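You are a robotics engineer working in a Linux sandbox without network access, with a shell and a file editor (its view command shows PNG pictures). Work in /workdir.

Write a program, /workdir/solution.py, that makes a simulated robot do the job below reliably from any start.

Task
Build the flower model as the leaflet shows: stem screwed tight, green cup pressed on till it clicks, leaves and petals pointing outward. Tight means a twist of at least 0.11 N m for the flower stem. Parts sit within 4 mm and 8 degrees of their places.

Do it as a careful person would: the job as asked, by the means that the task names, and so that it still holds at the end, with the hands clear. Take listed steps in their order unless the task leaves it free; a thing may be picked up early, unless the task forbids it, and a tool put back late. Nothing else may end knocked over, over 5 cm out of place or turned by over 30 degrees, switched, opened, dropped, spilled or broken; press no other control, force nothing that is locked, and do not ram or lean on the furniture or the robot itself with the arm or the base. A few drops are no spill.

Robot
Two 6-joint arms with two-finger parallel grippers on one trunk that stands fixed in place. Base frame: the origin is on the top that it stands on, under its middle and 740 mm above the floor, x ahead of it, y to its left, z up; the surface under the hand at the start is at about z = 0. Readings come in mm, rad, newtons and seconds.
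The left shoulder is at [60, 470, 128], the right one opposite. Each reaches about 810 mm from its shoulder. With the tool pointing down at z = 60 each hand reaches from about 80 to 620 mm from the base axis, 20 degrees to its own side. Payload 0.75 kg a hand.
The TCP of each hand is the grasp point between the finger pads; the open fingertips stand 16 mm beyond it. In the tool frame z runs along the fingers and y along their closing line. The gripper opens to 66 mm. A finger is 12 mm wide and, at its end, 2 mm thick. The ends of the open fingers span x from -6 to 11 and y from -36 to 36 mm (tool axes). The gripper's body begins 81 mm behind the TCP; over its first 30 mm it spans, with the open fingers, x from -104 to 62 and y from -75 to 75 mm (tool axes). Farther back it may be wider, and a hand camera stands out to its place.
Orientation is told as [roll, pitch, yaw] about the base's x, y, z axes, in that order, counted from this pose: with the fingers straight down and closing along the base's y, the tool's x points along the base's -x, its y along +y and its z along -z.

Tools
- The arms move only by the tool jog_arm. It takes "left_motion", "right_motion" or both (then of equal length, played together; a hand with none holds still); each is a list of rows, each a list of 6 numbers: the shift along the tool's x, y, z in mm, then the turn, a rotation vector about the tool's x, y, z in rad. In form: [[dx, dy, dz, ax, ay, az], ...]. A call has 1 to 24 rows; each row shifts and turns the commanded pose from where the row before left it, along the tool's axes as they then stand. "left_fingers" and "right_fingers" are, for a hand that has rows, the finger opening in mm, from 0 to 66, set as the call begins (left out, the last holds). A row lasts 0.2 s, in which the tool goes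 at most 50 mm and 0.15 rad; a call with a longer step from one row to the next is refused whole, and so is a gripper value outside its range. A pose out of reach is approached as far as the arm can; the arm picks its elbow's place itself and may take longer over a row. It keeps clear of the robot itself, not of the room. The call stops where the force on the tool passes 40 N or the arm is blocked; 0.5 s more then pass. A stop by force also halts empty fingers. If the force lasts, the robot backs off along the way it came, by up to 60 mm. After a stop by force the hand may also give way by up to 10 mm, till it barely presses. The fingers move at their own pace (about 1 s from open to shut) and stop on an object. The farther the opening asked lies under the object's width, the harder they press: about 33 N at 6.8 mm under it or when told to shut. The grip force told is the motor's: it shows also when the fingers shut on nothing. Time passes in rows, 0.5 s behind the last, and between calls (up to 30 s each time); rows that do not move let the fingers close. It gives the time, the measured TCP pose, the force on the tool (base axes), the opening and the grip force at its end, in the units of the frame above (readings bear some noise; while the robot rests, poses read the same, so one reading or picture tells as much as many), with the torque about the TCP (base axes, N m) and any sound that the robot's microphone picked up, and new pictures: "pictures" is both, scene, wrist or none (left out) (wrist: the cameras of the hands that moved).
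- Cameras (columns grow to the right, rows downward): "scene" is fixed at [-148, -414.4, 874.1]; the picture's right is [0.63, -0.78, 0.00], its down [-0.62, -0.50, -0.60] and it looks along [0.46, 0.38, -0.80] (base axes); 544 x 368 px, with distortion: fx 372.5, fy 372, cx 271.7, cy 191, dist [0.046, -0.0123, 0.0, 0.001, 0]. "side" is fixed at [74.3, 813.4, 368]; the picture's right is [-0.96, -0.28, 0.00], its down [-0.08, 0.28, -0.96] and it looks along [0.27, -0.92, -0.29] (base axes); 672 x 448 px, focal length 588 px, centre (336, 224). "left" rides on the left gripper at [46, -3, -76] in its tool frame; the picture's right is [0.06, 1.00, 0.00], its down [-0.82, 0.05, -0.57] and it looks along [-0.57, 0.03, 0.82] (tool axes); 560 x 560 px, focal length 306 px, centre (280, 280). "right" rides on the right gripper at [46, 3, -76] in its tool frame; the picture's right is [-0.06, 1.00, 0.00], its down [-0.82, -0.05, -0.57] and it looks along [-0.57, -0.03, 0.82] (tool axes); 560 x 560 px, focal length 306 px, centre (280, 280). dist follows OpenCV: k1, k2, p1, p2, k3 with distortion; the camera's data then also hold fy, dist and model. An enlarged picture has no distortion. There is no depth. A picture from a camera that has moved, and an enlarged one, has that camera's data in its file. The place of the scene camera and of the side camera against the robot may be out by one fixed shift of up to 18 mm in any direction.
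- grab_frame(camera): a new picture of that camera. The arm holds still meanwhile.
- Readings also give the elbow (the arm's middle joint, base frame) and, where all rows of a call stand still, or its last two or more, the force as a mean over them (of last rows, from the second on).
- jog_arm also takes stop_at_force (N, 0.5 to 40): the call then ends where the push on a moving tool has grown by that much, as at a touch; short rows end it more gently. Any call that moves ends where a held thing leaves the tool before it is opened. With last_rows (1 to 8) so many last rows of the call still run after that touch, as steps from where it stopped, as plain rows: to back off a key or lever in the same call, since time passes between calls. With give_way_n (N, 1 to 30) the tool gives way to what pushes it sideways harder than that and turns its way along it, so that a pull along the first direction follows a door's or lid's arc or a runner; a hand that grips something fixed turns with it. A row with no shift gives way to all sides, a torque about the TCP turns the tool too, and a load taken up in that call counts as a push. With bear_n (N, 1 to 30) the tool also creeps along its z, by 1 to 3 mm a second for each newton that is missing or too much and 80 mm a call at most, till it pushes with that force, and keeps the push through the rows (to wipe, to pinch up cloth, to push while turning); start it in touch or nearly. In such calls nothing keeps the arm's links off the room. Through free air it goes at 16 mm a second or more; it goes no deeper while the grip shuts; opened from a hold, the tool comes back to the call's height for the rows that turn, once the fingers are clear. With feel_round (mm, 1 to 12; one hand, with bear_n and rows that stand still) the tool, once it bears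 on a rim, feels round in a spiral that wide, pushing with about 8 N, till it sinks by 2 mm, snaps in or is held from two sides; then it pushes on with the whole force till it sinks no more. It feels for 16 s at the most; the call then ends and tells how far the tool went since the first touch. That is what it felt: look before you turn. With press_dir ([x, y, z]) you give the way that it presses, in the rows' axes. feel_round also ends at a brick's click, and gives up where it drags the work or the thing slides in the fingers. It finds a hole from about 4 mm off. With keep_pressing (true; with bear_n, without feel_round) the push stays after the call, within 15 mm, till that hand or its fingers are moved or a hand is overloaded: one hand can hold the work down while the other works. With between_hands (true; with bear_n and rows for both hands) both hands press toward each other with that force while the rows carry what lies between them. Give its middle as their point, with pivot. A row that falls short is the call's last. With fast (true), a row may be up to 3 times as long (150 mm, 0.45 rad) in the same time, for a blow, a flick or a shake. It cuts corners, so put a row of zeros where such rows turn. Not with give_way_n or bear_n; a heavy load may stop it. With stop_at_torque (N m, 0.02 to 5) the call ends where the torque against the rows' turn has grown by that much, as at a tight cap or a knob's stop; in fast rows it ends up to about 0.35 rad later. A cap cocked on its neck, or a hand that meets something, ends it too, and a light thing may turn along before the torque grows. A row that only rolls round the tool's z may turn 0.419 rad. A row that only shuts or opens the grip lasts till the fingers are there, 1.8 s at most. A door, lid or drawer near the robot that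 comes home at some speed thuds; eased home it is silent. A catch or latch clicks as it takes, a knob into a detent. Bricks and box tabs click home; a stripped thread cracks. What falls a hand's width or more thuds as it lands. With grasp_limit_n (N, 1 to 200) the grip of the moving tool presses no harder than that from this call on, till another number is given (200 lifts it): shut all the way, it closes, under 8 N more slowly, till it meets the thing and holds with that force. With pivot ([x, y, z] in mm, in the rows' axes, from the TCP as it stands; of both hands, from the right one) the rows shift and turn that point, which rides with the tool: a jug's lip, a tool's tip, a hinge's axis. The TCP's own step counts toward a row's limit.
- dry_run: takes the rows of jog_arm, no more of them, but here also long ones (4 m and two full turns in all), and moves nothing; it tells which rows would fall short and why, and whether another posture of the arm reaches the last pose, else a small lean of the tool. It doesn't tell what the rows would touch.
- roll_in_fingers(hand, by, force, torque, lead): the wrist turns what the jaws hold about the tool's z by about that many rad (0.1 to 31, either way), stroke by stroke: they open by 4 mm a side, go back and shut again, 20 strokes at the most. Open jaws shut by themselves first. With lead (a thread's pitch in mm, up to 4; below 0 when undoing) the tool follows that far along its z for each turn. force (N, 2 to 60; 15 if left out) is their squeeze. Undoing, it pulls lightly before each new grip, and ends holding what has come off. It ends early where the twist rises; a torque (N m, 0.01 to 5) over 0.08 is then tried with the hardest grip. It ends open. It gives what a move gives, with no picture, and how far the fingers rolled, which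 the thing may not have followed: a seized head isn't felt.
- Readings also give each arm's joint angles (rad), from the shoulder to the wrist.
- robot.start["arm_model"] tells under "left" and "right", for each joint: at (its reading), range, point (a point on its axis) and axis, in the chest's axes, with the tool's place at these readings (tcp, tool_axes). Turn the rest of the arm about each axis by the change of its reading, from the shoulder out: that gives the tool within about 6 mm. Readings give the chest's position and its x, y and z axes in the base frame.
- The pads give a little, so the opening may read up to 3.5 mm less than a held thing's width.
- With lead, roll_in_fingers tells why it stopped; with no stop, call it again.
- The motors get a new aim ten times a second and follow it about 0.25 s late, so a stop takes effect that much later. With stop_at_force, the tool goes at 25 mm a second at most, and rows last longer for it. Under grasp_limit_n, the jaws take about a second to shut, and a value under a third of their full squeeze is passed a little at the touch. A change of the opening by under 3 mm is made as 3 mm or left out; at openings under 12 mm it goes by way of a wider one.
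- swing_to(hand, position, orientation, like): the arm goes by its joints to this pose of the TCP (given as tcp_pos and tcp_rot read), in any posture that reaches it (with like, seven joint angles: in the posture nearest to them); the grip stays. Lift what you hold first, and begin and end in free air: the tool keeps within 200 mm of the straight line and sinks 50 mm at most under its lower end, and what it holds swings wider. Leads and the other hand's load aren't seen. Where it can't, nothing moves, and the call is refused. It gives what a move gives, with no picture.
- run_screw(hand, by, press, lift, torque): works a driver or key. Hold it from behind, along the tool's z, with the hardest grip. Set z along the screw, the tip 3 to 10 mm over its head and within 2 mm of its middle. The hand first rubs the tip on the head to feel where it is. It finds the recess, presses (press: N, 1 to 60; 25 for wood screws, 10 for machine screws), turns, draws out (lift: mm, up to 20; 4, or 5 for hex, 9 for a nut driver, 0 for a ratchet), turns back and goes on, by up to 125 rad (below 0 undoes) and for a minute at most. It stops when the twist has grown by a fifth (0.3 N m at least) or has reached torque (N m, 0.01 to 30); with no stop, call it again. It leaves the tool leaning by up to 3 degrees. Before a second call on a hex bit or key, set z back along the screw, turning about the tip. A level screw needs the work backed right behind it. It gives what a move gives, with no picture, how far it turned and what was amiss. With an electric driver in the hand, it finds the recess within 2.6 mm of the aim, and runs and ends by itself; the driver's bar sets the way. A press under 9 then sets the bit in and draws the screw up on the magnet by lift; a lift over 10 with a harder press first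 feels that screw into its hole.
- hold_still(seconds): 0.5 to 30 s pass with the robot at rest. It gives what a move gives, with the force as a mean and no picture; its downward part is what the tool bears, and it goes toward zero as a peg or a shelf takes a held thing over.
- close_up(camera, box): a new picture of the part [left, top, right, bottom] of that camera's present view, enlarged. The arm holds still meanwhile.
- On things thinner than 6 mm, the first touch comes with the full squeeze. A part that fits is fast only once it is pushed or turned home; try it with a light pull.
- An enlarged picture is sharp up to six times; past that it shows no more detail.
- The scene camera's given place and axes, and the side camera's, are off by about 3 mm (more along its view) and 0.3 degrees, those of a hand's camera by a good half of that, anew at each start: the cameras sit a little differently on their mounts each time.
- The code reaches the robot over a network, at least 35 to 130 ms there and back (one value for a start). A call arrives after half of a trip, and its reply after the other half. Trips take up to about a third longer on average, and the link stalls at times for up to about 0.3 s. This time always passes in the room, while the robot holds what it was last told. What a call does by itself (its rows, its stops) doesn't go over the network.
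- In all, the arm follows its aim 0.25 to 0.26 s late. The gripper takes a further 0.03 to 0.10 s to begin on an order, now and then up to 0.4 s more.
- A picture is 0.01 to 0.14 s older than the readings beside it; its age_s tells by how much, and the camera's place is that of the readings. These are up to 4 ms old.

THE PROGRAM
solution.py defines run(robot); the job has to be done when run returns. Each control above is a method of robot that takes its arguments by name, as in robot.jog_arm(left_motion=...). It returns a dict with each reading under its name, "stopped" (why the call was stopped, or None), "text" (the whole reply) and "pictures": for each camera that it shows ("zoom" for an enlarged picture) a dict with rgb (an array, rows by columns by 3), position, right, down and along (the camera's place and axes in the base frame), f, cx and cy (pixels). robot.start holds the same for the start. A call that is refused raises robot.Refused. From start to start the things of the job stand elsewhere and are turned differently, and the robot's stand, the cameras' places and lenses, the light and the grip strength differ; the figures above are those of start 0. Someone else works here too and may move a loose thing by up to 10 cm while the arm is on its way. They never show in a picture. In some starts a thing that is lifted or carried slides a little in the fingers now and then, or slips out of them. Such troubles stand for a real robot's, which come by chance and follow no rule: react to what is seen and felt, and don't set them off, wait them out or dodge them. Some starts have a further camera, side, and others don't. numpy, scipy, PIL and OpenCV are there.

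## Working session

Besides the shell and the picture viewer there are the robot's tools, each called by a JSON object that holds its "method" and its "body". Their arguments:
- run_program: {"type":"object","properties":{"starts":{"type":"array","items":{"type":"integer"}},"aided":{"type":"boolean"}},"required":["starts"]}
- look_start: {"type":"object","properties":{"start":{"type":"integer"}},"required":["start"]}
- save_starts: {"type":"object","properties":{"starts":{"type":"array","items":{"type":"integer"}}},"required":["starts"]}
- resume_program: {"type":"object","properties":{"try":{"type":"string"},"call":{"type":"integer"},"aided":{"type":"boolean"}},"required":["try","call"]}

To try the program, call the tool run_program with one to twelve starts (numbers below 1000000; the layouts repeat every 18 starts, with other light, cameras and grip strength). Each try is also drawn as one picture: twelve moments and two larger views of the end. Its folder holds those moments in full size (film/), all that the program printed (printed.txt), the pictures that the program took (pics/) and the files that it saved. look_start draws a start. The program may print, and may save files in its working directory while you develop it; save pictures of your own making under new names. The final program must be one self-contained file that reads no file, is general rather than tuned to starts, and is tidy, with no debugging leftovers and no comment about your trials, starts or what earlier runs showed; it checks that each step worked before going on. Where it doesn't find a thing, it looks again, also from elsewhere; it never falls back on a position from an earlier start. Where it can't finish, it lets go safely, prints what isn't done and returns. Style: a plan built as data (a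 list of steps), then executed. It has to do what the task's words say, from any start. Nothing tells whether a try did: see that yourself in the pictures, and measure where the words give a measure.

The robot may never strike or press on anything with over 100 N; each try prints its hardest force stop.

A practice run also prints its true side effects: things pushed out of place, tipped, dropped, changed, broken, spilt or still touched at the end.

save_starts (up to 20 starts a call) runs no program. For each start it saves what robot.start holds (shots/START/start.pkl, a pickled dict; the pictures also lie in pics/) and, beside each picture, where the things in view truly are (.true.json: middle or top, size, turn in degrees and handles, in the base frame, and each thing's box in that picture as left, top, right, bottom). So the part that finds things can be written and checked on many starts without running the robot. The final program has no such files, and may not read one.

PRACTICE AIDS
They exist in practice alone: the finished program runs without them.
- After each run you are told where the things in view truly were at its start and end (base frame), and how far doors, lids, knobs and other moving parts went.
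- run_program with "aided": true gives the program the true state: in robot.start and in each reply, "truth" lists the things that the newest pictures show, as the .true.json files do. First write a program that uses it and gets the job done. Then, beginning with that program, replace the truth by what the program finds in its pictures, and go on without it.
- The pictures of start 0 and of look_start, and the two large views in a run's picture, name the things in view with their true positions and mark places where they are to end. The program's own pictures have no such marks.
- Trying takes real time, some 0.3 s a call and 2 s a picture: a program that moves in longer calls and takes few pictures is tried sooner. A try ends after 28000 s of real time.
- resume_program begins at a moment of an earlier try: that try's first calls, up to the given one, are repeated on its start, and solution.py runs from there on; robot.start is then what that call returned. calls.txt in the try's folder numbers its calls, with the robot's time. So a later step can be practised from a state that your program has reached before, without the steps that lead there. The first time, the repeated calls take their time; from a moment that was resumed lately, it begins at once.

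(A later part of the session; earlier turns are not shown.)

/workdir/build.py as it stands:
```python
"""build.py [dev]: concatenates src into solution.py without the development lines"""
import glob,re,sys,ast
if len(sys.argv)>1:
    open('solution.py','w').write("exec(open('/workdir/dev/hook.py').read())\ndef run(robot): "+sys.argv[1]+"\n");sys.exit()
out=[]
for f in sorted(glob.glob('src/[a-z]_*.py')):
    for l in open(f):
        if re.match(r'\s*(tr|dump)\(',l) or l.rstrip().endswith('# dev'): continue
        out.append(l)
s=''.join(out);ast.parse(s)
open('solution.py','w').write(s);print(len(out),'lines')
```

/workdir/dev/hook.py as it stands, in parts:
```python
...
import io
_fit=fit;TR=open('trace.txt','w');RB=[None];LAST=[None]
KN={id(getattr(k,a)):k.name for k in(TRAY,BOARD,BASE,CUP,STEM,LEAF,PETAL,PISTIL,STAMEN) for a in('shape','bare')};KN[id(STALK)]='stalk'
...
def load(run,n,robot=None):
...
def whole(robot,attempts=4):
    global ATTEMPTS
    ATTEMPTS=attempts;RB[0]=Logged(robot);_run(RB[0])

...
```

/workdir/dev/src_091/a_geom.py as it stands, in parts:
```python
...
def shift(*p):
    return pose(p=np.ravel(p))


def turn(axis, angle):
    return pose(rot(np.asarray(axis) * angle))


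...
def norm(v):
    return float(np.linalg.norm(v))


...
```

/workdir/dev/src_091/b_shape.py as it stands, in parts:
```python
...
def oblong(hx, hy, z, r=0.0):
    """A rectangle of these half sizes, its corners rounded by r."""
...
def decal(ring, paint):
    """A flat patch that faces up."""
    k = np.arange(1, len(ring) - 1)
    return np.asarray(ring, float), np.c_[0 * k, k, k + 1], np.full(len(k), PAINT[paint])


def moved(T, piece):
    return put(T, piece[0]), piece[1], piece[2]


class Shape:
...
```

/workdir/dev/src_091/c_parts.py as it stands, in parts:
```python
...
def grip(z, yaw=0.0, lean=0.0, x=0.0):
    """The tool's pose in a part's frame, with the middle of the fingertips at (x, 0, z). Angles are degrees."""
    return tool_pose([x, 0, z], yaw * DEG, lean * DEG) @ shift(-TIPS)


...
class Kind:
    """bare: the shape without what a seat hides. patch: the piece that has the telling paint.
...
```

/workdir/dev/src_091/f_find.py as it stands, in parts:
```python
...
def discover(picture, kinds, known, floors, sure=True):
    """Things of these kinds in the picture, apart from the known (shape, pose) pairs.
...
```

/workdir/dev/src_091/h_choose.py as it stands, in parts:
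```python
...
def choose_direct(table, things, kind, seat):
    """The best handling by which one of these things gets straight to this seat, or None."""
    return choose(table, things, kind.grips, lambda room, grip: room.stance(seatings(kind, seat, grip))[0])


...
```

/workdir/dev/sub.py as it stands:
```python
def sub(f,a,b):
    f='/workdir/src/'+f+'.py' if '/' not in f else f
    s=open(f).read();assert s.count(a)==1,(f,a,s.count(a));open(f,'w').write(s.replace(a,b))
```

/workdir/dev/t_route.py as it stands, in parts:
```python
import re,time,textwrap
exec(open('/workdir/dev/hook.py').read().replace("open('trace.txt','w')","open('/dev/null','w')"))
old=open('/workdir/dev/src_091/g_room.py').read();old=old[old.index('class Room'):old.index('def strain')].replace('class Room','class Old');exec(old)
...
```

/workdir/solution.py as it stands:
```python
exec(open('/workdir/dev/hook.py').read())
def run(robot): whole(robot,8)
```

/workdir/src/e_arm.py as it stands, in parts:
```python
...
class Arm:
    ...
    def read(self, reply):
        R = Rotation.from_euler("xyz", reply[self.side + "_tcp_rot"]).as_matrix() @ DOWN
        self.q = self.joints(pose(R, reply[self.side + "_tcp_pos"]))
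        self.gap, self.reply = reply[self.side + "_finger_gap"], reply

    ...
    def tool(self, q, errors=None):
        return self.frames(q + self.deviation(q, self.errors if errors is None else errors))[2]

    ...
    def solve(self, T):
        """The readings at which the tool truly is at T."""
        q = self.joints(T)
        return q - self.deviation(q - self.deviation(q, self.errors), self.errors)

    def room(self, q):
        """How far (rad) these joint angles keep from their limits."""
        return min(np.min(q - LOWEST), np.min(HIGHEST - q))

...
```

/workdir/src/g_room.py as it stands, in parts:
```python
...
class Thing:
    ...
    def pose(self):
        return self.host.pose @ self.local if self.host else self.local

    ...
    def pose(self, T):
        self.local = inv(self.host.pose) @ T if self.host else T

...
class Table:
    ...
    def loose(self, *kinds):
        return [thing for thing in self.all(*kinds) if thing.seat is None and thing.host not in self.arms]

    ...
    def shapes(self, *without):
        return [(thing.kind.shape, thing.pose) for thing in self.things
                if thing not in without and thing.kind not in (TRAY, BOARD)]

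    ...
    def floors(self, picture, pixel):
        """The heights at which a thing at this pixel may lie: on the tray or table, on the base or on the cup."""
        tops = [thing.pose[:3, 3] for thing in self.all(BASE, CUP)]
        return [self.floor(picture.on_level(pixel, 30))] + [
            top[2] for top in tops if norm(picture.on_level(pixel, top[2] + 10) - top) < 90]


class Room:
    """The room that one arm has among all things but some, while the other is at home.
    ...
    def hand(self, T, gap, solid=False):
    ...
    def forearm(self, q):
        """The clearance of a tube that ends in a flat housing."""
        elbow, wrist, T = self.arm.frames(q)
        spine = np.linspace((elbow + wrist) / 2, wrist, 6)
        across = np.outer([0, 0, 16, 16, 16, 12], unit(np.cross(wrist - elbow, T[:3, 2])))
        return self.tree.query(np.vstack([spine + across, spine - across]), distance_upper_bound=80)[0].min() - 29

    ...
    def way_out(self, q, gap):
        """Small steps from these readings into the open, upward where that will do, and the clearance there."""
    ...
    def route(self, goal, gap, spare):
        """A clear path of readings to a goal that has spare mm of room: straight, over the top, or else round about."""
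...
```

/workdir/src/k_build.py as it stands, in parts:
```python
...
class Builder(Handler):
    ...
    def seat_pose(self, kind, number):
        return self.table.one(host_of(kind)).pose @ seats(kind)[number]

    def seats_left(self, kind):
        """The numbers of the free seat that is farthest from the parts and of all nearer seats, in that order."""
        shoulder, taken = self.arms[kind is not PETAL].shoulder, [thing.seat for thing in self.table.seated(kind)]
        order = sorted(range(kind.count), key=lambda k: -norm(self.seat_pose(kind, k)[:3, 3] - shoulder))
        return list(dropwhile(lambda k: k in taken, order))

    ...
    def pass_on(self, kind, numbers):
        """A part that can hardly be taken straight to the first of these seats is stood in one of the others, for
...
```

```bash
cd /workdir; cat > dev/t_r193.py <<'E'
exec(open('/workdir/dev/hook.py').read().replace("open('trace.txt','w')","open('/dev/null','w')"))
b=load('092_start193',595);T=b.table
nums=b.seats_left(STAMEN);m=b.pass_on(STAMEN,nums)
p,k=m or (choose_direct(T,T.loose(STAMEN),STAMEN,b.seat_pose(STAMEN,nums[0])),nums[0])
arm=p.arm;print(arm.side,p.cost,p.thing.pose[:3,3],k,p.thing.tries and p.thing.tries[0][:3,3]);print([(t.pose[:3,3],len(t.tries)) for t in T.loose(STAMEN)])
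for a in b.arms: print(a.side,a.pose[:3,3],a.q,a.gap,Room(T,a).whole(a.q,a.gap))
t=[t for t in T.loose(STAMEN) if t.tries][0];tool=t.tries[0]@shift(0,0,-APPROACH);print(tool)
for arm in b.arms:
  R=Room(T,arm);g=arm.solve(tool);print(arm.side,g,arm.room(g))
  if arm.room(g)>0:
    for gap in (23,30,66):
        print(gap,R.whole(g,gap),R.forearm(g),R.hand(tool,gap));w,c=R.way_out(g,gap);print(len(w),c,arm.tool(w[-1])[:3,3])
        try: print(len(R.route(g,gap,-4)))
        except Setback as e: print(e)
E
python3 dev/t_r193.py; sed -n 593,598p runs/092_start193/calls.log | cut -c1-150
```

```text
right 2.710440257718524 [ 249.28 -277.99   23.42] 4 []
[(array([ 250.12, -152.23,   18.66]), 0), (array([ 251.03, -111.19,   25.21]), 1), (array([ 249.9 , -236.46,   24.28]), 0), (array([ 249.16, -194.53,   23.28]), 0), (array([ 249.28, -277.99,   23.42]), 0)]
left [357.29 494.68 331.28] [0.03 0.05 1.19 0.05 1.9  1.49] 32.4 99
right [ 360.86 -496.96  331.04] [-0.02  0.06  1.19 -0.13  1.9  -1.55] 44.1 36.169085217503834
[[   0.74   -0.26    0.62  210.33]
 [  -0.2    -0.97   -0.16 -100.96]
 [   0.64   -0.01   -0.77  114.65]
 [   0.      0.      0.      1.  ]]
left [-1.51  0.92  0.8   0.65  1.26  1.67] 0.4186755736472102
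23 12.855352745761593 12.855352745761593 13.037450454756865
7 16.454998905159187 [ 210.33 -136.96  114.65]
there is no clear way for the arm
30 12.855352745761593 12.855352745761593 13.037450454756865
7 16.454998905159187 [ 210.33 -136.96  114.65]
there is no clear way for the arm
66 12.855352745761593 12.855352745761593 13.037450454756865
7 14.454998905159187 [ 210.33 -136.96  114.65]
13
right [ 1.52  0.45  1.59 -0.75  1.32 -1.12] 0.8294383669163898
23 13.037451605754285 38.06425636602965 13.037450454756865
9 24.378150576031018 [ 192.33 -148.96  122.65]
14
30 13.037451605754285 38.06425636602965 13.037450454756865
9 24.378150576031018 [ 192.33 -148.96  122.65]
14
66 13.037451605754285 38.06425636602965 13.037450454756865
10 27.958690753628616 [ 174.33 -154.96  146.65]
11
593 t=None close_up {'camera': 'right', 'box': [214, 155, 341, 282]} 
594 t=863.1 jog_arm {'right_motion': 24} pos [399.4, -437.0, 326.2] F [8.5, 0.7, 5.8] M [0.08, -0.18, 0.05] gap 44.1 0.0 | 
595 t=864.3 jog_arm {'right_motion': 3} pos [361.2, -499.8, 331.1] F [7.8, -0.2, 4.4] M [0.06, -0.16, 0.04] gap 44.1 0.0 | 
596 t=881.1 jog_arm {'right_motion': 13, 'right_fingers': 31.6} pos [285.1, -300.8, 100.2] F [2.1, 0.1, 2.9] M [-0.06, 0.15, 0.13] gap 32.0 0.0 | 
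597 t=None grab_frame {'camera': 'right'} 
598 t=None close_up {'camera': 'right', 'box': [188, 58, 376, 246]} 
```

```bash
cd /workdir; python3 build.py; awk 'length>120{print FNR": "$0}' solution.py; sed -n 1,40p solution.py; grep -nE "tr\(|dump\(|# dev|open\(|pickle|truth|start [0-9]|trial|import " solution.py
```

```text
2236 lines
300:     return [Grip(grip(z + (z < 5) * 5.5 * math.sin(lean * DEG), yaw, lean), width, cost + (lean / 35) ** 2 + 0.3 * (lean < 0))
332: BOARD = Kind("leaflet", 1, [Shape(moved(turn(Y, -60 * DEG) @ shift(153, 0, 0), decal(oblong(153, 212, 0), "paper")))] * 3,
463:     share = np.roll(d[..., 0], -1, 1) * np.roll(d[..., 1], -2, 1) - np.roll(d[..., 1], -1, 1) * np.roll(d[..., 0], -2, 1)
947:             count, labels, stats, centres = cv2.connectedComponentsWithStats((painted & ~hidden & ~given_up).astype(np.uint8))
1526:             fits += [found for _, found in discover(picture, [kind], table.shapes(), lambda pixel: table.floors(picture, pixel))
import heapq
import math
from collections import namedtuple
from functools import lru_cache
from itertools import chain, dropwhile

import cv2
import numpy as np
from scipy.spatial import ConvexHull, cKDTree
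from scipy.spatial.transform import Rotation

# ----------------------------------------------------------------------------
# Geometry. Poses are 4 x 4 matrices, lengths are mm, angles are rad.
# ----------------------------------------------------------------------------
DEG = math.pi / 180
X, Y, Z = np.eye(3)
DOWN = np.diag([-1.0, 1.0, -1.0])


def rot(vector):
    return cv2.Rodrigues(np.asarray(vector, float))[0]


def rotvec(R):
    return Rotation.from_matrix(R[:3, :3]).as_rotvec()


def pose(R=np.eye(3), p=(0, 0, 0)):
    T = np.eye(4)
    T[:3, :3], T[:3, 3] = R, p
    return T


def shift(*p):
    return pose(p=np.ravel(p))


def turn(axis, angle):
    return pose(rot(np.asarray(axis) * angle))

1:import heapq
2:import math
3:from collections import namedtuple
4:from functools import lru_cache
5:from itertools import chain, dropwhile
7:import cv2
8:import numpy as np
9:from scipy.spatial import ConvexHull, cKDTree
10:from scipy.spatial.transform import Rotation
707:        reply = getattr(self.robot, control)(**arguments)
709:        self.clicked |= any(sound in str(reply.get("heard")) for sound in ("snap", "click"))
```

```bash
cd /workdir; sed -n '297,302p;332,334p;461,465p;945,949p;1524,1528p' solution.py; grep -n "#" solution.py | grep -v -- "-----" | cut -c1-170
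```

```text
def round_grips(z, width, leans, cost=0.0, yaws=(0,)):
    return [Grip(grip(z + (z < 5) * 5.5 * math.sin(lean * DEG), yaw, lean), width, cost + (lean / 35) ** 2 + 0.3 * (lean < 0))
            for lean in leans for yaw in yaws]

BOARD = Kind("leaflet", 1, [Shape(moved(turn(Y, -60 * DEG) @ shift(153, 0, 0), decal(oblong(153, 212, 0), "paper")))] * 3,
             "paper", 0, 360, ())
BASE = Kind("base", 1, [base_shapes()[k] for k in (0, 0, 1)], "label", 0, 360, [(0, 0, 0)])
    j = near[j]
    d = corners[j] - uv[i, None]
    share = np.roll(d[..., 0], -1, 1) * np.roll(d[..., 1], -2, 1) - np.roll(d[..., 1], -1, 1) * np.roll(d[..., 0], -2, 1)
    hit = np.all(share <= 0, axis=1) & (share.sum(1) < -1e-9)
    i, j, share = i[hit], j[hit], share[hit]
            hidden = grown(picture.cover(picture.screens + alike), picture.f / 100)
            evidence = np.where(hidden | grown(picture.cover(known), picture.f / 100) & ~painted, 0.5, painted)
            count, labels, stats, centres = cv2.connectedComponentsWithStats((painted & ~hidden & ~given_up).astype(np.uint8))
            for k in 1 + np.argsort(-stats[1:, cv2.CC_STAT_AREA]):
                area, centre = stats[k, cv2.CC_STAT_AREA], centres[k] + 0.5
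        fits = list(filter(None, [self.spot(arm, thing, picture=picture)]))
        if kind in (LEAF, PETAL) and not any(found.score > 0.85 for found in fits):
            fits += [found for _, found in discover(picture, [kind], table.shapes(), lambda pixel: table.floors(picture, pixel))
                     if norm(put(found.pose, kind.shape.middle) - thing.middle) < 30]
        best = max(fits, key=lambda found: found.score, default=None)
13:# Geometry. Poses are 4 x 4 matrices, lengths are mm, angles are rad.
103:# Shapes: triangle meshes whose faces carry a paint.
105:# hue and its half width (degrees), least and most chroma, shade (0 black .. 9 bright)
217:# The kit. A part's origin is where it sits on its seat; z is up, x is along a blade.
319:TIPS, PADS, EDGE = np.array([[3.5, 0, 16], [3.5, 0, 11], [7.5, 0, 16]])  # points of the fingers, in the tool's frame
328:RIM_SPOTS = [put(T, 19 * Z) for T in PETAL_SEATS] + [put(T, 28 * X) for T in STAMEN_SEATS]  # blocks and corners
331:HOLDERS = np.vstack([TRAY.cloud[TRAY.cloud[:, 2] > 1], [-41, -201, 6], [61, -166, 6]])  # with the tray's two pegs
362:    + round_grips(40, 13.6, (-15, -30), 3),  # in these two, the camera sees it end on
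369:# Vision: a shape's pose is found by drawing its outline onto the edges in a picture.
559:# score: the share of the visible outline that lies on a matching edge; seen: its number of points
611:# Arms. Joints: waist, shoulder, elbow, forearm roll, wrist pitch, wrist roll.
880:# Finding things: blobs of a paint are matched with silhouettes, and the best matches are fitted.
944:            alike = [item for item in known if np.isin(item[0].paint, kin).any()]  # against the others, a part shows
969:# The table: what stands where, and how much room it leaves the hands.
1018:# A view is counted from the left shoulder and mirrored for the right: bearing, distance, height, camera's way, lean.
1261:# Choosing: which arm takes which part by which grip.
1265:EASY = 5.0  # a handling that costs less is done without looking for a detour
1378:# Looking round: where the arms truly are, and where the things are.
1443:        enough = 0.4 if T[2, 2] < -0.5 else 0.65  # a blade on its back is taken from its shady end
1615:# Taking parts up and laying them down.
1617:# How a part may have moved in the fingers: turns about the tool's x and y (degrees), slides along its x and z.
1813:            if kind in (LEAF, PETAL) and thing.pose[2, 2] < 0.7:  # few lie so: make sure from close by
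1839:# Building.
1841:FEELING = (1.2, 1.2, 2.4, 3.6)  # the rings on which a hole is felt for
1842:SNUG, TIGHT = 0.11, 0.2  # N m as read, of which about 0.05 is the wrist's friction
1923:        if kind is CUP:  # once it is in the hand, the cup hides the base
1984:            push(PADS, [(place()[:2], 3)], -math.inf)  # it may sit higher in the fingers than was seen
1985:        slid = put(inv(thing.local), PADS)[2] - thing.gripped  # it has to be in its hole even if this was seen wrongly
2197:# The plan, in the leaflet's order.
```

```bash
cd /workdir; python3 - <<'E'
exec(open('dev/sub.py').read())
sub('c_parts','''    return [Grip(grip(z + (z < 5) * 5.5 * math.sin(lean * DEG), yaw, lean), width, cost + (lean / 35) ** 2 + 0.3 * (lean < 0))
            for lean in leans for yaw in yaws]''','''    return [Grip(grip(z + (z < 5) * 5.5 * math.sin(lean * DEG), yaw, lean), width,
                 cost + (lean / 35) ** 2 + 0.3 * (lean < 0)) for lean in leans for yaw in yaws]''')
sub('c_parts','''BOARD = Kind("leaflet", 1, [Shape(moved(turn(Y, -60 * DEG) @ shift(153, 0, 0), decal(oblong(153, 212, 0), "paper")))] * 3,
             "paper", 0, 360, ())''','''SHEET = Shape(moved(turn(Y, -60 * DEG) @ shift(153, 0, 0), decal(oblong(153, 212, 0), "paper")))
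BOARD = Kind("leaflet", 1, [SHEET] * 3, "paper", 0, 360, ())''')
sub('d_vision','''    d = corners[j] - uv[i, None]
    share = np.roll(d[..., 0], -1, 1) * np.roll(d[..., 1], -2, 1) - np.roll(d[..., 1], -1, 1) * np.roll(d[..., 0], -2, 1)
''','''    du, dv = np.moveaxis(corners[j] - uv[i, None], -1, 0)
    share = np.roll(du, -1, 1) * np.roll(dv, -2, 1) - np.roll(dv, -1, 1) * np.roll(du, -2, 1)
''')
sub('f_find','''            count, labels, stats, centres = cv2.connectedComponentsWithStats((painted & ~hidden & ~given_up).astype(np.uint8))
''','''            blobs = (painted & ~hidden & ~given_up).astype(np.uint8)
            _, labels, stats, centres = cv2.connectedComponentsWithStats(blobs)
''')
sub('i_survey','''            fits += [found for _, found in discover(picture, [kind], table.shapes(), lambda pixel: table.floors(picture, pixel))
                     if norm(put(found.pose, kind.shape.middle) - thing.middle) < 30]
''','''            others = discover(picture, [kind], table.shapes(), lambda pixel: table.floors(picture, pixel))
            fits += [found for _, found in others if norm(put(found.pose, kind.shape.middle) - thing.middle) < 30]
''')
E
python3 build.py; grep -n "SHEET" solution.py; sed -n '455,472p;936,968p' solution.py; python3 -m pyflakes solution.py 2>&1 | head; python3 -c "
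import ast,re
s=open('solution.py').read();t=ast.parse(s)
names=[n.name for n in ast.walk(t) if isinstance(n,(ast.FunctionDef,ast.ClassDef))]+[x.id for n in t.body if isinstance(n,ast.Assign) for tg in n.targets for x in ast.walk(tg) if isinstance(x,ast.Name)]
print([n for n in names if len(re.findall(r'\b'+n+r'\b',s))<2])
exec(s)"
```

```text
2237 lines
332:SHEET = Shape(moved(turn(Y, -60 * DEG) @ shift(153, 0, 0), decal(oblong(153, 212, 0), "paper")))
333:BOARD = Kind("leaflet", 1, [SHEET] * 3, "paper", 0, 360, ())
    corners, depths, paints = triangles
    low, high = corners.min(1), corners.max(1)
    near = np.nonzero(np.all((high > uv.min(0)) & (low < uv.max(0)), axis=1))[0]
    low, high = low[near], high[near]
    i, j = np.nonzero((uv[:, :1] >= low[:, 0]) & (uv[:, :1] <= high[:, 0])
                      & (uv[:, 1:] >= low[:, 1]) & (uv[:, 1:] <= high[:, 1]))
    j = near[j]
    du, dv = np.moveaxis(corners[j] - uv[i, None], -1, 0)
    share = np.roll(du, -1, 1) * np.roll(dv, -2, 1) - np.roll(dv, -1, 1) * np.roll(du, -2, 1)
    hit = np.all(share <= 0, axis=1) & (share.sum(1) < -1e-9)
    i, j, share = i[hit], j[hit], share[hit]
    z = share.sum(1) / (share / depths[j]).sum(1)
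    order = np.argsort(-z)
    depth, paint = np.full(len(uv), np.inf), np.zeros(len(uv), int)
    depth[i[order]], paint[i[order]] = z[order], paints[j[order]]
    return depth, paint


    floors gives the heights at which a thing at a pixel may lie. sure: the camera's place is well known."""
    known, found = list(known), []
    for paint in dict.fromkeys(kind.paint for kind in kinds):
        painted, given_up = picture.mask(paint), np.zeros(picture.rgb.shape[:2], bool)
        painted = ~grown(~grown(painted, picture.f / 300), picture.f / 300)
        kin, fresh = [PAINT[name] for name in (GREENS if paint in GREENS else [paint])], True
        while fresh:
            fresh = False
            alike = [item for item in known if np.isin(item[0].paint, kin).any()]  # against the others, a part shows
            hidden = grown(picture.cover(picture.screens + alike), picture.f / 100)
            evidence = np.where(hidden | grown(picture.cover(known), picture.f / 100) & ~painted, 0.5, painted)
            blobs = (painted & ~hidden & ~given_up).astype(np.uint8)
            _, labels, stats, centres = cv2.connectedComponentsWithStats(blobs)
            for k in 1 + np.argsort(-stats[1:, cv2.CC_STAT_AREA]):
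                area, centre = stats[k, cv2.CC_STAT_AREA], centres[k] + 0.5
                place = picture.on_level(centre, 30)
                far = put(inv(picture.eye), place)[2]
                if not (-120 < place[0] < 680 and abs(place[1]) < 680 and norm(place - picture.eye[:3, 3]) < 640
                        and area * (far / picture.f) ** 2 > 60):
                    continue
                attempts = (identify(picture, [match for kind in kinds if kind.paint == paint
                                               for match in matches(picture, evidence, centre, area, kind, floor)],
                                     known, sure) for floor in floors(centre))
                best = max(filter(None, attempts), key=lambda attempt: attempt[1].score, default=None)
                if best:
                    found.append(best)
                    known.append((best[0].shape, best[1].pose))
                    fresh = len(found) < 20
                    break
                given_up |= labels == k
    return found


python3.13: No module named pyflakes
[]
```

```bash
cd /workdir; cp solution.py dev/solution_093.py; rm -rf dev/src_093; cp -r src dev/src_093; md5sum solution.py; ls runs | grep -E "start2[0-9][0-9]$" | head
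```

```text
147cf407ac649868913c220d50fb32dc  solution.py
```

{"method": "run_program", "body": {"starts": [200,201,202,203,204,205,206,207,208,209,210,211]}}

```text
start 200: the program ran to its end; ended at 1048 s after 769 calls; force stops 0; side effects: none; picture: runs/093_start200/film.png
truly, at the start (base frame, mm): flower model base middle [289.0, 104.0, 26.0], turned -88.0 degrees; model petal middle [181.0, 284.0, 8.0], turned 15.0 degrees; model petal middle [321.0, 423.0, 10.0], turned -93.0 degrees; model petal middle [430.0, 384.0, 35.0], turned -90.0 degrees; model petal middle [300.0, 264.0, 35.0], turned -90.0 degrees; model petal middle [390.0, 264.0, 35.0], turned -90.0 degrees; model leaf middle [460.0, -240.0, 41.0], turned -90.0 degrees; model leaf middle [355.0, -308.0, 7.0], turned 41.0 degrees; model stamen middle [253.0, -95.0, 44.0], turned -90.0 degrees; model stamen middle [253.0, -137.0, 44.0], turned -90.0 degrees; model stamen middle [253.0, -179.0, 44.0], turned -90.0 degrees; model stamen middle [253.0, -221.0, 44.0], turned -90.0 degrees; model stamen middle [253.0, -263.0, 44.0], turned -90.0 degrees; model pistil middle [244.0, -45.0, 47.0], turned 159.0 degrees; flower stem middle [305.0, -130.0, 67.0], turned -90.0 degrees; sepal cup middle [406.0, -68.0, 34.0], turned 1.0 degrees
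truly, at the end (base frame, mm): flower model base middle [290.0, 104.0, 26.0], turned -88.0 degrees; model petal middle [323.0, 17.0, 184.0], turned -69.0 degrees; model petal middle [313.0, 193.0, 185.0], turned 75.0 degrees; model petal middle [382.0, 108.0, 185.0], turned 3.0 degrees; model petal middle [212.0, 154.0, 184.0], turned 147.0 degrees; model petal middle [218.0, 45.0, 183.0], turned -141.0 degrees; model leaf middle [263.0, 22.0, 50.0], turned -108.0 degrees; model leaf middle [257.0, 183.0, 50.0], turned 112.0 degrees; model stamen middle [318.0, 85.0, 194.0], turned -42.0 degrees; model stamen middle [277.0, 135.0, 195.0], turned -97.0 degrees; model stamen middle [316.0, 125.0, 195.0], turned -128.0 degrees; model stamen middle [255.0, 101.0, 194.0], turned -12.0 degrees; model stamen middle [281.0, 70.0, 194.0], turned -15.0 degrees; model pistil middle [289.0, 103.0, 213.0], turned 150.0 degrees; flower stem middle [290.0, 104.0, 91.0], turned -77.0 degrees; sepal cup middle [288.0, 96.0, 163.0], turned -15.0 degrees
The flower is built.

start 201: the program ran to its end; ended at 1056 s after 780 calls; force stops 0; side effects: none; picture: runs/093_start201/film.png
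truly, at the start (base frame, mm): flower model base middle [306.0, -46.0, 26.0], turned -90.0 degrees; model petal middle [194.0, 283.0, 8.0], turned -30.0 degrees; model petal middle [339.0, 347.0, 11.0], turned -37.0 degrees; model petal middle [485.0, 361.0, 8.0], turned -89.0 degrees; model petal middle [189.0, 155.0, 8.0], turned 30.0 degrees; model petal middle [386.0, 148.0, 35.0], turned -90.0 degrees; model leaf middle [457.0, -356.0, 41.0], turned -90.0 degrees; model leaf middle [392.0, -357.0, 41.0], turned -90.0 degrees; model stamen middle [250.0, -211.0, 44.0], turned -90.0 degrees; model stamen middle [250.0, -253.0, 44.0], turned -90.0 degrees; model stamen middle [250.0, -295.0, 44.0], turned -90.0 degrees; model stamen middle [250.0, -337.0, 44.0], turned -90.0 degrees; model stamen middle [250.0, -379.0, 44.0], turned -90.0 degrees; model pistil middle [251.0, -158.0, 47.0], turned 36.0 degrees; flower stem middle [302.0, -246.0, 67.0], turned -90.0 degrees; sepal cup middle [396.0, -211.0, 34.0], turned -90.0 degrees
truly, at the end (base frame, mm): flower model base middle [307.0, -46.0, 26.0], turned -91.0 degrees; model petal middle [335.0, -135.0, 184.0], turned -72.0 degrees; model petal middle [232.0, 8.0, 184.0], turned 144.0 degrees; model petal middle [399.0, -47.0, 185.0], turned 0.0 degrees; model petal middle [335.0, 41.0, 185.0], turned 72.0 degrees; model petal middle [232.0, -101.0, 184.0], turned -144.0 degrees; model leaf middle [276.0, -127.0, 50.0], turned -111.0 degrees; model leaf middle [278.0, 34.0, 50.0], turned 109.0 degrees; model stamen middle [296.0, -80.0, 194.0], turned -71.0 degrees; model stamen middle [334.0, -67.0, 194.0], turned -19.0 degrees; model stamen middle [272.0, -47.0, 194.0], turned -104.0 degrees;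 model stamen middle [296.0, -15.0, 194.0], turned -27.0 degrees; model stamen middle [334.0, -27.0, 194.0], turned -55.0 degrees; model pistil middle [307.0, -47.0, 213.0], turned -107.0 degrees; flower stem middle [307.0, -46.0, 91.0], turned -71.0 degrees; sepal cup middle [304.0, -54.0, 163.0], turned -18.0 degrees
The flower is built.

start 202: the program ran to its end; ended at 1076 s after 795 calls; force stops 0; side effects: none; picture: runs/093_start202/film.png
truly, at the start (base frame, mm): flower model base middle [323.0, -3.0, 26.0], turned -19.0 degrees; model petal middle [203.0, 331.0, 6.0], turned -112.0 degrees; model petal middle [345.0, 284.0, 35.0], turned -90.0 degrees; model petal middle [467.0, 305.0, 15.0], turned 155.0 degrees; model petal middle [300.0, 164.0, 35.0], turned -90.0 degrees; model petal middle [390.0, 164.0, 35.0], turned -90.0 degrees; model leaf middle [460.0, -340.0, 41.0], turned -90.0 degrees; model leaf middle [395.0, -340.0, 41.0], turned -90.0 degrees; model stamen middle [253.0, -195.0, 44.0], turned -90.0 degrees; model stamen middle [253.0, -237.0, 44.0], turned -90.0 degrees; model stamen middle [253.0, -279.0, 44.0], turned -90.0 degrees; model stamen middle [253.0, -321.0, 44.0], turned -90.0 degrees; model stamen middle [253.0, -363.0, 44.0], turned -90.0 degrees; model pistil middle [295.0, -384.0, 47.0], turned -88.0 degrees; flower stem middle [305.0, -230.0, 67.0], turned -90.0 degrees; sepal cup middle [400.0, -195.0, 34.0], turned -90.0 degrees
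truly, at the end (base frame, mm): flower model base middle [323.0, -4.0, 26.0], turned -20.0 degrees; model petal middle [353.0, 83.0, 186.0], turned 71.0 degrees; model petal middle [247.0, -56.0, 183.0], turned -145.0 degrees; model petal middle [249.0, 52.0, 184.0], turned 143.0 degrees; model petal middle [415.0, -6.0, 186.0], turned -1.0 degrees; model petal middle [349.0, -92.0, 184.0], turned -73.0 degrees; model leaf middle [238.0, -5.0, 50.0], turned -180.0 degrees; model leaf middle [389.0, -59.0, 50.0], turned -40.0 degrees; model stamen middle [350.0, 14.0, 195.0], turned 54.0 degrees; model stamen middle [289.0, -4.0, 194.0], turned -105.0 degrees; model stamen middle [349.0, -25.0, 194.0], turned -12.0 degrees; model stamen middle [312.0, -37.0, 194.0], turned -67.0 degrees; model stamen middle [313.0, 28.0, 195.0], turned 108.0 degrees; model pistil middle [323.0, -5.0, 213.0], turned -1.0 degrees; flower stem middle [323.0, -4.0, 91.0], turned -84.0 degrees; sepal cup middle [316.0, -4.0, 163.0], turned -91.0 degrees
The flower is built.

start 203: the program ran to its end; ended at 1094 s after 778 calls; force stops 0; side effects: none; picture: runs/093_start203/film.png
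truly, at the start (base frame, mm): flower model base middle [311.0, 26.0, 26.0], turned 9.0 degrees; model petal middle [180.0, 285.0, 8.0], turned 2.0 degrees; model petal middle [342.0, 288.0, 35.0], turned -90.0 degrees; model petal middle [482.0, 376.0, 4.0], turned 173.0 degrees; model petal middle [296.0, 168.0, 35.0], turned -90.0 degrees; model petal middle [386.0, 168.0, 35.0], turned -90.0 degrees; model leaf middle [478.0, -401.0, 7.0], turned 84.0 degrees; model leaf middle [389.0, -336.0, 41.0], turned -90.0 degrees; model stamen middle [248.0, -191.0, 44.0], turned -90.0 degrees; model stamen middle [248.0, -233.0, 44.0], turned -90.0 degrees; model stamen middle [247.0, -275.0, 44.0], turned -90.0 degrees; model stamen middle [247.0, -317.0, 44.0], turned -90.0 degrees; model stamen middle [247.0, -359.0, 44.0], turned -90.0 degrees; model pistil middle [188.0, -254.0, 47.0], turned -133.0 degrees; flower stem middle [300.0, -226.0, 67.0], turned -90.0 degrees; sepal cup middle [394.0, -191.0, 34.0], turned -90.0 degrees
truly, at the end (base frame, mm): flower model base middle [311.0, 25.0, 26.0], turned 9.0 degrees; model petal middle [377.0, -40.0, 184.0], turned -45.0 degrees; model petal middle [220.0, 40.0, 184.0], turned 171.0 degrees; model petal middle [270.0, -57.0, 184.0], turned -117.0 degrees; model petal middle [394.0, 67.0, 184.0], turned 27.0 degrees; model petal middle [297.0, 116.0, 184.0], turned 99.0 degrees; model leaf middle [396.0, 9.0, 50.0], turned -11.0 degrees; model leaf middle [237.0, -16.0, 50.0], turned -151.0 degrees; model stamen middle [326.0, 55.0, 194.0], turned -115.0 degrees; model stamen middle [345.0, 20.0, 194.0], turned 10.0 degrees; model stamen middle [287.0, 49.0, 194.0], turned -32.0 degrees; model stamen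 middle [281.0, 9.0, 194.0], turned -63.0 degrees; model stamen middle [316.0, -8.0, 194.0], turned -52.0 degrees; model pistil middle [311.0, 25.0, 213.0], turned -110.0 degrees; flower stem middle [311.0, 25.0, 91.0], turned -97.0 degrees; sepal cup middle [305.0, 22.0, 163.0], turned -63.0 degrees
put in leaf 2: the leaf sits wrongly in the fingers
The flower is built.

start 204: the program ran to its end; ended at 1111 s after 790 calls; force stops 0; side effects: none; picture: runs/093_start204/film.png
truly, at the start (base frame, mm): flower model base middle [224.0, 14.0, 26.0], turned 87.0 degrees; model petal middle [20.0, 270.0, 4.0], turned -89.0 degrees; model petal middle [228.0, 347.0, 13.0], turned -110.0 degrees; model petal middle [378.0, 303.0, 35.0], turned -90.0 degrees; model petal middle [249.0, 183.0, 35.0], turned -90.0 degrees; model petal middle [339.0, 183.0, 35.0], turned -90.0 degrees; model leaf middle [409.0, -322.0, 41.0], turned -90.0 degrees; model leaf middle [344.0, -322.0, 41.0], turned -90.0 degrees; model stamen middle [202.0, -176.0, 44.0], turned -90.0 degrees; model stamen middle [202.0, -218.0, 44.0], turned -90.0 degrees; model stamen middle [202.0, -260.0, 44.0], turned -90.0 degrees; model stamen middle [202.0, -302.0, 44.0], turned -90.0 degrees; model stamen middle [202.0, -344.0, 44.0], turned -90.0 degrees; model pistil middle [146.0, -268.0, 47.0], turned 33.0 degrees; flower stem middle [254.0, -211.0, 67.0], turned -90.0 degrees; sepal cup middle [348.0, -176.0, 34.0], turned -90.0 degrees
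truly, at the end (base frame, mm): flower model base middle [224.0, 14.0, 26.0], turned 87.0 degrees; model petal middle [296.0, -43.0, 184.0], turned -38.0 degrees; model petal middle [191.0, -73.0, 184.0], turned -110.0 degrees; model petal middle [300.0, 65.0, 185.0], turned 34.0 degrees; model petal middle [131.0, 17.0, 184.0], turned 178.0 degrees; model petal middle [199.0, 102.0, 185.0], turned 106.0 degrees; model leaf middle [257.0, 93.0, 50.0], turned 67.0 degrees; model leaf middle [249.0, -68.0, 50.0], turned -73.0 degrees; model stamen middle [197.0, 34.0, 194.0], turned -116.0 degrees; model stamen middle [235.0, 45.0, 194.0], turned -75.0 degrees; model stamen middle [257.0, 12.0, 194.0], turned -49.0 degrees; model stamen middle [195.0, -6.0, 194.0], turned -148.0 degrees; model stamen middle [233.0, -20.0, 194.0], turned -106.0 degrees; model pistil middle [224.0, 13.0, 213.0], turned 103.0 degrees; flower stem middle [224.0, 14.0, 91.0], turned -79.0 degrees; sepal cup middle [217.0, 9.0, 163.0], turned -56.0 degrees
The flower is built.

start 205: the program ran to its end; ended at 1005 s after 761 calls; force stops 0; side effects: none; picture: runs/093_start205/film.png
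truly, at the start (base frame, mm): flower model base middle [271.0, -22.0, 26.0], turned -19.0 degrees; model petal middle [194.0, 219.0, 8.0], turned -5.0 degrees; model petal middle [345.0, 284.0, 35.0], turned -90.0 degrees; model petal middle [496.0, 319.0, 5.0], turned 106.0 degrees; model petal middle [300.0, 164.0, 35.0], turned -90.0 degrees; model petal middle [390.0, 164.0, 35.0], turned -90.0 degrees; model leaf middle [460.0, -340.0, 41.0], turned -90.0 degrees; model leaf middle [395.0, -340.0, 41.0], turned -90.0 degrees; model stamen middle [253.0, -195.0, 44.0], turned -90.0 degrees; model stamen middle [253.0, -237.0, 44.0], turned -90.0 degrees; model stamen middle [253.0, -279.0, 44.0], turned -90.0 degrees; model stamen middle [253.0, -321.0, 44.0], turned -90.0 degrees; model stamen middle [253.0, -363.0, 44.0], turned -90.0 degrees; model pistil middle [220.0, -485.0, 11.0], turned -174.0 degrees; flower stem middle [305.0, -230.0, 67.0], turned -90.0 degrees; sepal cup middle [400.0, -195.0, 34.0], turned -90.0 degrees
truly, at the end (base frame, mm): flower model base middle [271.0, -21.0, 26.0], turned -20.0 degrees; model petal middle [296.0, -110.0, 184.0], turned -74.0 degrees; model petal middle [194.0, -73.0, 184.0], turned -146.0 degrees; model petal middle [363.0, -24.0, 184.0], turned -2.0 degrees; model petal middle [302.0, 65.0, 185.0], turned 70.0 degrees; model petal middle [198.0, 36.0, 184.0], turned 142.0 degrees; model leaf middle [185.0, -22.0, 50.0], turned -180.0 degrees; model leaf middle [336.0, -76.0, 50.0], turned -40.0 degrees; model stamen middle [259.0, -54.0, 194.0], turned -112.0 degrees; model stamen middle [236.0, -20.0, 194.0], turned -76.0 degrees; model stamen middle [298.0, -2.0, 194.0], turned -88.0 degrees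; model stamen middle [297.0, -42.0, 194.0], turned -22.0 degrees; model stamen middle [261.0, 11.0, 194.0], turned -28.0 degrees; model pistil middle [271.0, -22.0, 213.0], turned -43.0 degrees; flower stem middle [271.0, -21.0, 91.0], turned -83.0 degrees; sepal cup middle [263.0, -21.0, 163.0], turned -92.0 degrees
The flower is built.

start 206: the program ran to its end; ended at 1124 s after 781 calls; force stops 0; side effects: none; picture: runs/093_start206/film.png
truly, at the start (base frame, mm): flower model base middle [338.0, 14.0, 26.0], turned -179.0 degrees; model petal middle [244.0, 300.0, 35.0], turned -90.0 degrees; model petal middle [199.0, 155.0, 8.0], turned -4.0 degrees; model petal middle [493.0, 365.0, 4.0], turned 142.0 degrees; model petal middle [284.0, 180.0, 35.0], turned -90.0 degrees; model petal middle [374.0, 180.0, 35.0], turned -90.0 degrees; model leaf middle [444.0, -324.0, 41.0], turned -90.0 degrees; model leaf middle [379.0, -324.0, 41.0], turned -90.0 degrees; model stamen middle [237.0, -179.0, 44.0], turned -90.0 degrees; model stamen middle [237.0, -221.0, 44.0], turned -90.0 degrees; model stamen middle [237.0, -263.0, 44.0], turned -90.0 degrees; model stamen middle [237.0, -305.0, 44.0], turned -90.0 degrees; model stamen middle [237.0, -347.0, 44.0], turned -90.0 degrees; model pistil middle [199.0, -183.0, 47.0], turned 52.0 degrees; flower stem middle [289.0, -214.0, 67.0], turned -90.0 degrees; sepal cup middle [384.0, -179.0, 34.0], turned -90.0 degrees
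truly, at the end (base frame, mm): flower model base middle [338.0, 14.0, 26.0], turned -179.0 degrees; model petal middle [427.0, -12.0, 185.0], turned -16.0 degrees; model petal middle [341.0, -79.0, 183.0], turned -88.0 degrees; model petal middle [251.0, -18.0, 183.0], turned -160.0 degrees; model petal middle [390.0, 90.0, 186.0], turned 56.0 degrees; model petal middle [282.0, 87.0, 185.0], turned 128.0 degrees; model leaf middle [257.0, 42.0, 50.0], turned 161.0 degrees; model leaf middle [418.0, 44.0, 50.0], turned 21.0 degrees; model stamen middle [337.0, 47.0, 195.0], turned -103.0 degrees; model stamen middle [370.0, 25.0, 195.0], turned -145.0 degrees; model stamen middle [305.0, 23.0, 194.0], turned -151.0 degrees; model stamen middle [359.0, -14.0, 194.0], turned -70.0 degrees; model stamen middle [319.0, -15.0, 194.0], turned -66.0 degrees; model pistil middle [337.0, 13.0, 213.0], turned 74.0 degrees; flower stem middle [338.0, 14.0, 91.0], turned -69.0 degrees; sepal cup middle [334.0, 8.0, 163.0], turned -34.0 degrees
put in petal 3: the petal sits wrongly in the fingers
The flower is built.

start 207: the program ran to its end; ended at 1015 s after 797 calls; force stops 0; side effects: none; picture: runs/093_start207/film.png
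truly, at the start (base frame, mm): flower model base middle [290.0, 113.0, 26.0], turned -91.0 degrees; model petal middle [223.0, 445.0, 7.0], turned -146.0 degrees; model petal middle [345.0, 384.0, 35.0], turned -90.0 degrees; model petal middle [430.0, 384.0, 35.0], turned -90.0 degrees; model petal middle [300.0, 264.0, 35.0], turned -90.0 degrees; model petal middle [390.0, 264.0, 35.0], turned -90.0 degrees; model leaf middle [460.0, -240.0, 41.0], turned -90.0 degrees; model leaf middle [188.0, -304.0, 3.0], turned -67.0 degrees; model stamen middle [253.0, -95.0, 44.0], turned -90.0 degrees; model stamen middle [253.0, -137.0, 44.0], turned -90.0 degrees; model stamen middle [253.0, -179.0, 44.0], turned -90.0 degrees; model stamen middle [253.0, -221.0, 44.0], turned -90.0 degrees; model stamen middle [253.0, -263.0, 44.0], turned -90.0 degrees; model pistil middle [331.0, -290.0, 47.0], turned 173.0 degrees; flower stem middle [305.0, -130.0, 67.0], turned -90.0 degrees; sepal cup middle [400.0, -95.0, 34.0], turned -90.0 degrees
truly, at the end (base frame, mm): flower model base middle [290.0, 112.0, 26.0], turned -91.0 degrees; model petal middle [318.0, 199.0, 186.0], turned 72.0 degrees; model petal middle [215.0, 57.0, 182.0], turned -144.0 degrees; model petal middle [381.0, 112.0, 186.0], turned 0.0 degrees; model petal middle [214.0, 165.0, 184.0], turned 144.0 degrees; model petal middle [318.0, 24.0, 184.0], turned -72.0 degrees; model leaf middle [260.0, 32.0, 50.0], turned -111.0 degrees; model leaf middle [261.0, 193.0, 50.0], turned 109.0 degrees; model stamen middle [316.0, 132.0, 195.0], turned -159.0 degrees; model stamen middle [278.0, 144.0, 195.0], turned -99.0 degrees; model stamen middle [317.0, 92.0, 194.0], turned -171.0 degrees;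 model stamen middle [278.0, 79.0, 194.0], turned -126.0 degrees; model stamen middle [255.0, 111.0, 194.0], turned -179.0 degrees; model pistil middle [289.0, 111.0, 213.0], turned 105.0 degrees; flower stem middle [290.0, 112.0, 91.0], turned -93.0 degrees; sepal cup middle [282.0, 112.0, 163.0], turned -90.0 degrees
put in petal 1: the petal is not where it was
The flower is built.

start 208: the program ran to its end; ended at 1169 s after 803 calls; force stops 0; side effects: none; picture: runs/093_start208/film.png
truly, at the start (base frame, mm): flower model base middle [363.0, 15.0, 26.0], turned -19.0 degrees; model petal middle [107.0, 178.0, 4.0], turned -91.0 degrees; model petal middle [345.0, 284.0, 35.0], turned -90.0 degrees; model petal middle [497.0, 357.0, 4.0], turned 118.0 degrees; model petal middle [300.0, 164.0, 35.0], turned -90.0 degrees; model petal middle [390.0, 164.0, 35.0], turned -90.0 degrees; model leaf middle [460.0, -340.0, 41.0], turned -90.0 degrees; model leaf middle [395.0, -340.0, 41.0], turned -90.0 degrees; model stamen middle [253.0, -195.0, 44.0], turned -90.0 degrees; model stamen middle [253.0, -237.0, 44.0], turned -90.0 degrees; model stamen middle [253.0, -279.0, 44.0], turned -90.0 degrees; model stamen middle [253.0, -321.0, 44.0], turned -90.0 degrees; model stamen middle [253.0, -363.0, 44.0], turned -90.0 degrees; model pistil middle [101.0, -333.0, 11.0], turned -88.0 degrees; flower stem middle [305.0, -230.0, 67.0], turned -90.0 degrees; sepal cup middle [400.0, -195.0, 34.0], turned -90.0 degrees
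truly, at the end (base frame, mm): flower model base middle [363.0, 15.0, 26.0], turned -27.0 degrees; model petal middle [370.0, -77.0, 183.0], turned -85.0 degrees; model petal middle [278.0, -22.0, 184.0], turned -157.0 degrees; model petal middle [452.0, -6.0, 185.0], turned -13.0 degrees; model petal middle [410.0, 94.0, 185.0], turned 59.0 degrees; model petal middle [302.0, 84.0, 185.0], turned 131.0 degrees; model leaf middle [278.0, 27.0, 50.0], turned 173.0 degrees; model leaf middle [421.0, -48.0, 50.0], turned -47.0 degrees; model stamen middle [394.0, 28.0, 195.0], turned -159.0 degrees; model stamen middle [359.0, 48.0, 195.0], turned -121.0 degrees; model stamen middle [329.0, 22.0, 194.0], turned -152.0 degrees; model stamen middle [385.0, -11.0, 194.0], turned -54.0 degrees; model stamen middle [345.0, -15.0, 194.0], turned -61.0 degrees; model pistil middle [363.0, 14.0, 213.0], turned -119.0 degrees; flower stem middle [363.0, 15.0, 91.0], turned -96.0 degrees; sepal cup middle [355.0, 17.0, 163.0], turned -103.0 degrees
The flower is built.

start 209: the program ran to its end; ended at 980 s after 757 calls; force stops 0; side effects: none; picture: runs/093_start209/film.png
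truly, at the start (base frame, mm): flower model base middle [258.0, 7.0, 26.0], turned 142.0 degrees; model petal middle [213.0, 323.0, 10.0], turned -83.0 degrees; model petal middle [320.0, 287.0, 35.0], turned -89.0 degrees; model petal middle [440.0, 357.0, 8.0], turned -52.0 degrees; model petal middle [277.0, 166.0, 35.0], turned -89.0 degrees; model petal middle [367.0, 168.0, 35.0], turned -89.0 degrees; model leaf middle [446.0, -335.0, 41.0], turned -89.0 degrees; model leaf middle [381.0, -336.0, 41.0], turned -89.0 degrees; model stamen middle [237.0, -193.0, 44.0], turned -89.0 degrees; model stamen middle [238.0, -235.0, 44.0], turned -89.0 degrees; model stamen middle [238.0, -277.0, 44.0], turned -89.0 degrees; model stamen middle [239.0, -319.0, 44.0], turned -89.0 degrees; model stamen middle [240.0, -361.0, 44.0], turned -89.0 degrees; model pistil middle [185.0, -251.0, 47.0], turned 131.0 degrees; flower stem middle [289.0, -228.0, 67.0], turned -89.0 degrees; sepal cup middle [383.0, -191.0, 34.0], turned -89.0 degrees
truly, at the end (base frame, mm): flower model base middle [258.0, 7.0, 26.0], turned 141.0 degrees; model petal middle [171.0, 36.0, 185.0], turned 161.0 degrees; model petal middle [346.0, 32.0, 185.0], turned 17.0 degrees; model petal middle [310.0, -70.0, 183.0], turned -55.0 degrees; model petal middle [260.0, 98.0, 187.0], turned 89.0 degrees; model petal middle [202.0, -68.0, 182.0], turned -127.0 degrees; model leaf middle [339.0, -21.0, 50.0], turned -19.0 degrees; model leaf middle [213.0, 80.0, 50.0], turned 121.0 degrees; model stamen middle [278.0, 33.0, 195.0], turned 46.0 degrees; model stamen middle [290.0, -6.0, 194.0], turned -19.0 degrees; model stamen middle [238.0, 33.0, 195.0], turned -159.0 degrees; model stamen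 middle [257.0, -29.0, 193.0], turned -46.0 degrees; model stamen middle [226.0, -4.0, 194.0], turned -73.0 degrees; model pistil middle [258.0, 5.0, 213.0], turned -177.0 degrees; flower stem middle [258.0, 7.0, 91.0], turned -81.0 degrees; sepal cup middle [251.0, 4.0, 163.0], turned -73.0 degrees
The flower is built.

start 210: the program ran to its end; ended at 1011 s after 766 calls; force stops 0; side effects: none; picture: runs/093_start210/film.png
truly, at the start (base frame, mm): flower model base middle [205.0, 15.0, 26.0], turned -87.0 degrees; model petal middle [210.0, 334.0, 35.0], turned -90.0 degrees; model petal middle [295.0, 334.0, 35.0], turned -90.0 degrees; model petal middle [448.0, 409.0, 4.0], turned 122.0 degrees; model petal middle [250.0, 214.0, 35.0], turned -90.0 degrees; model petal middle [340.0, 214.0, 35.0], turned -90.0 degrees; model leaf middle [410.0, -290.0, 41.0], turned -90.0 degrees; model leaf middle [345.0, -290.0, 41.0], turned -90.0 degrees; model stamen middle [203.0, -145.0, 44.0], turned -90.0 degrees; model stamen middle [203.0, -187.0, 44.0], turned -90.0 degrees; model stamen middle [203.0, -229.0, 44.0], turned -90.0 degrees; model stamen middle [203.0, -271.0, 44.0], turned -90.0 degrees; model stamen middle [203.0, -313.0, 44.0], turned -90.0 degrees; model pistil middle [221.0, -446.0, 11.0], turned 5.0 degrees; flower stem middle [255.0, -180.0, 67.0], turned -90.0 degrees; sepal cup middle [350.0, -145.0, 34.0], turned -90.0 degrees
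truly, at the end (base frame, mm): flower model base middle [205.0, 15.0, 26.0], turned -88.0 degrees; model petal middle [297.0, 16.0, 185.0], turned 1.0 degrees; model petal middle [231.0, 103.0, 185.0], turned 73.0 degrees; model petal middle [131.0, -41.0, 183.0], turned -143.0 degrees; model petal middle [129.0, 67.0, 184.0], turned 145.0 degrees; model petal middle [235.0, -72.0, 184.0], turned -71.0 degrees; model leaf middle [179.0, -66.0, 50.0], turned -108.0 degrees; model leaf middle [173.0, 94.0, 50.0], turned 112.0 degrees; model stamen middle [195.0, -18.0, 194.0], turned -65.0 degrees; model stamen middle [232.0, -5.0, 194.0], turned 10.0 degrees; model stamen middle [232.0, 35.0, 195.0], turned -97.0 degrees; model stamen middle [193.0, 46.0, 194.0], turned -87.0 degrees; model stamen middle [171.0, 14.0, 194.0], turned -166.0 degrees; model pistil middle [204.0, 14.0, 213.0], turned -136.0 degrees; flower stem middle [205.0, 15.0, 91.0], turned -89.0 degrees; sepal cup middle [197.0, 15.0, 163.0], turned -89.0 degrees
The flower is built.

start 211: the program ran to its end; ended at 1130 s after 807 calls; force stops 0; side effects: none; picture: runs/093_start211/film.png
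truly, at the start (base frame, mm): flower model base middle [269.0, 67.0, 26.0], turned -57.0 degrees; model petal middle [128.0, 280.0, 4.0], turned -149.0 degrees; model petal middle [274.0, 429.0, 15.0], turned -137.0 degrees; model petal middle [489.0, 372.0, 8.0], turned 178.0 degrees; model petal middle [291.0, 245.0, 35.0], turned -89.0 degrees; model petal middle [381.0, 247.0, 35.0], turned -89.0 degrees; model leaf middle [459.0, -257.0, 41.0], turned -89.0 degrees; model leaf middle [394.0, -258.0, 41.0], turned -89.0 degrees; model stamen middle [249.0, -114.0, 44.0], turned -89.0 degrees; model stamen middle [250.0, -156.0, 44.0], turned -89.0 degrees; model stamen middle [251.0, -198.0, 44.0], turned -89.0 degrees; model stamen middle [251.0, -240.0, 44.0], turned -89.0 degrees; model stamen middle [252.0, -282.0, 44.0], turned -89.0 degrees; model pistil middle [196.0, -65.0, 47.0], turned -143.0 degrees; flower stem middle [302.0, -149.0, 67.0], turned -89.0 degrees; sepal cup middle [396.0, -112.0, 34.0], turned -89.0 degrees
truly, at the end (base frame, mm): flower model base middle [269.0, 66.0, 26.0], turned -57.0 degrees; model petal middle [342.0, 10.0, 184.0], turned -37.0 degrees; model petal middle [239.0, -22.0, 183.0], turned -109.0 degrees; model petal middle [242.0, 154.0, 186.0], turned 107.0 degrees; model petal middle [177.0, 68.0, 184.0], turned 179.0 degrees; model petal middle [344.0, 118.0, 185.0], turned 35.0 degrees; model leaf middle [288.0, -17.0, 50.0], turned -77.0 degrees; model leaf middle [200.0, 117.0, 50.0], turned 143.0 degrees; model stamen middle [280.0, 97.0, 195.0], turned -138.0 degrees; model stamen middle [279.0, 33.0, 194.0], turned -89.0 degrees; model stamen middle [241.0, 45.0, 194.0], turned -55.0 degrees;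 model stamen middle [242.0, 86.0, 195.0], turned 118.0 degrees; model stamen middle [302.0, 64.0, 194.0], turned -164.0 degrees; model pistil middle [269.0, 65.0, 213.0], turned -125.0 degrees; flower stem middle [269.0, 66.0, 91.0], turned -97.0 degrees; sepal cup middle [263.0, 61.0, 163.0], turned -55.0 degrees
put in petal 5: the petal is not where it was
put in stamen 1: there is no clear way for the arm
put in stamen 1: there is no clear way for the arm
The flower is built.
```

```bash
cd /workdir; python3 - <<'E'
import cv2,glob,numpy as np
ims=[]
for s in range(200,212):
    f=sorted(glob.glob(f'runs/093_start{s}/film/*.png'))[-1];im=cv2.imread(f);h,w=im.shape[:2]
    im=cv2.resize(im,(400,int(400*h/w)),interpolation=cv2.INTER_AREA);cv2.putText(im,str(s),(4,16),0,0.6,(0,0,255),2);ims.append(im)
cv2.imwrite('v/end093.png',np.vstack([np.hstack(ims[k:k+4]) for k in range(0,12,4)]))
E
```

```text
(no output)
```

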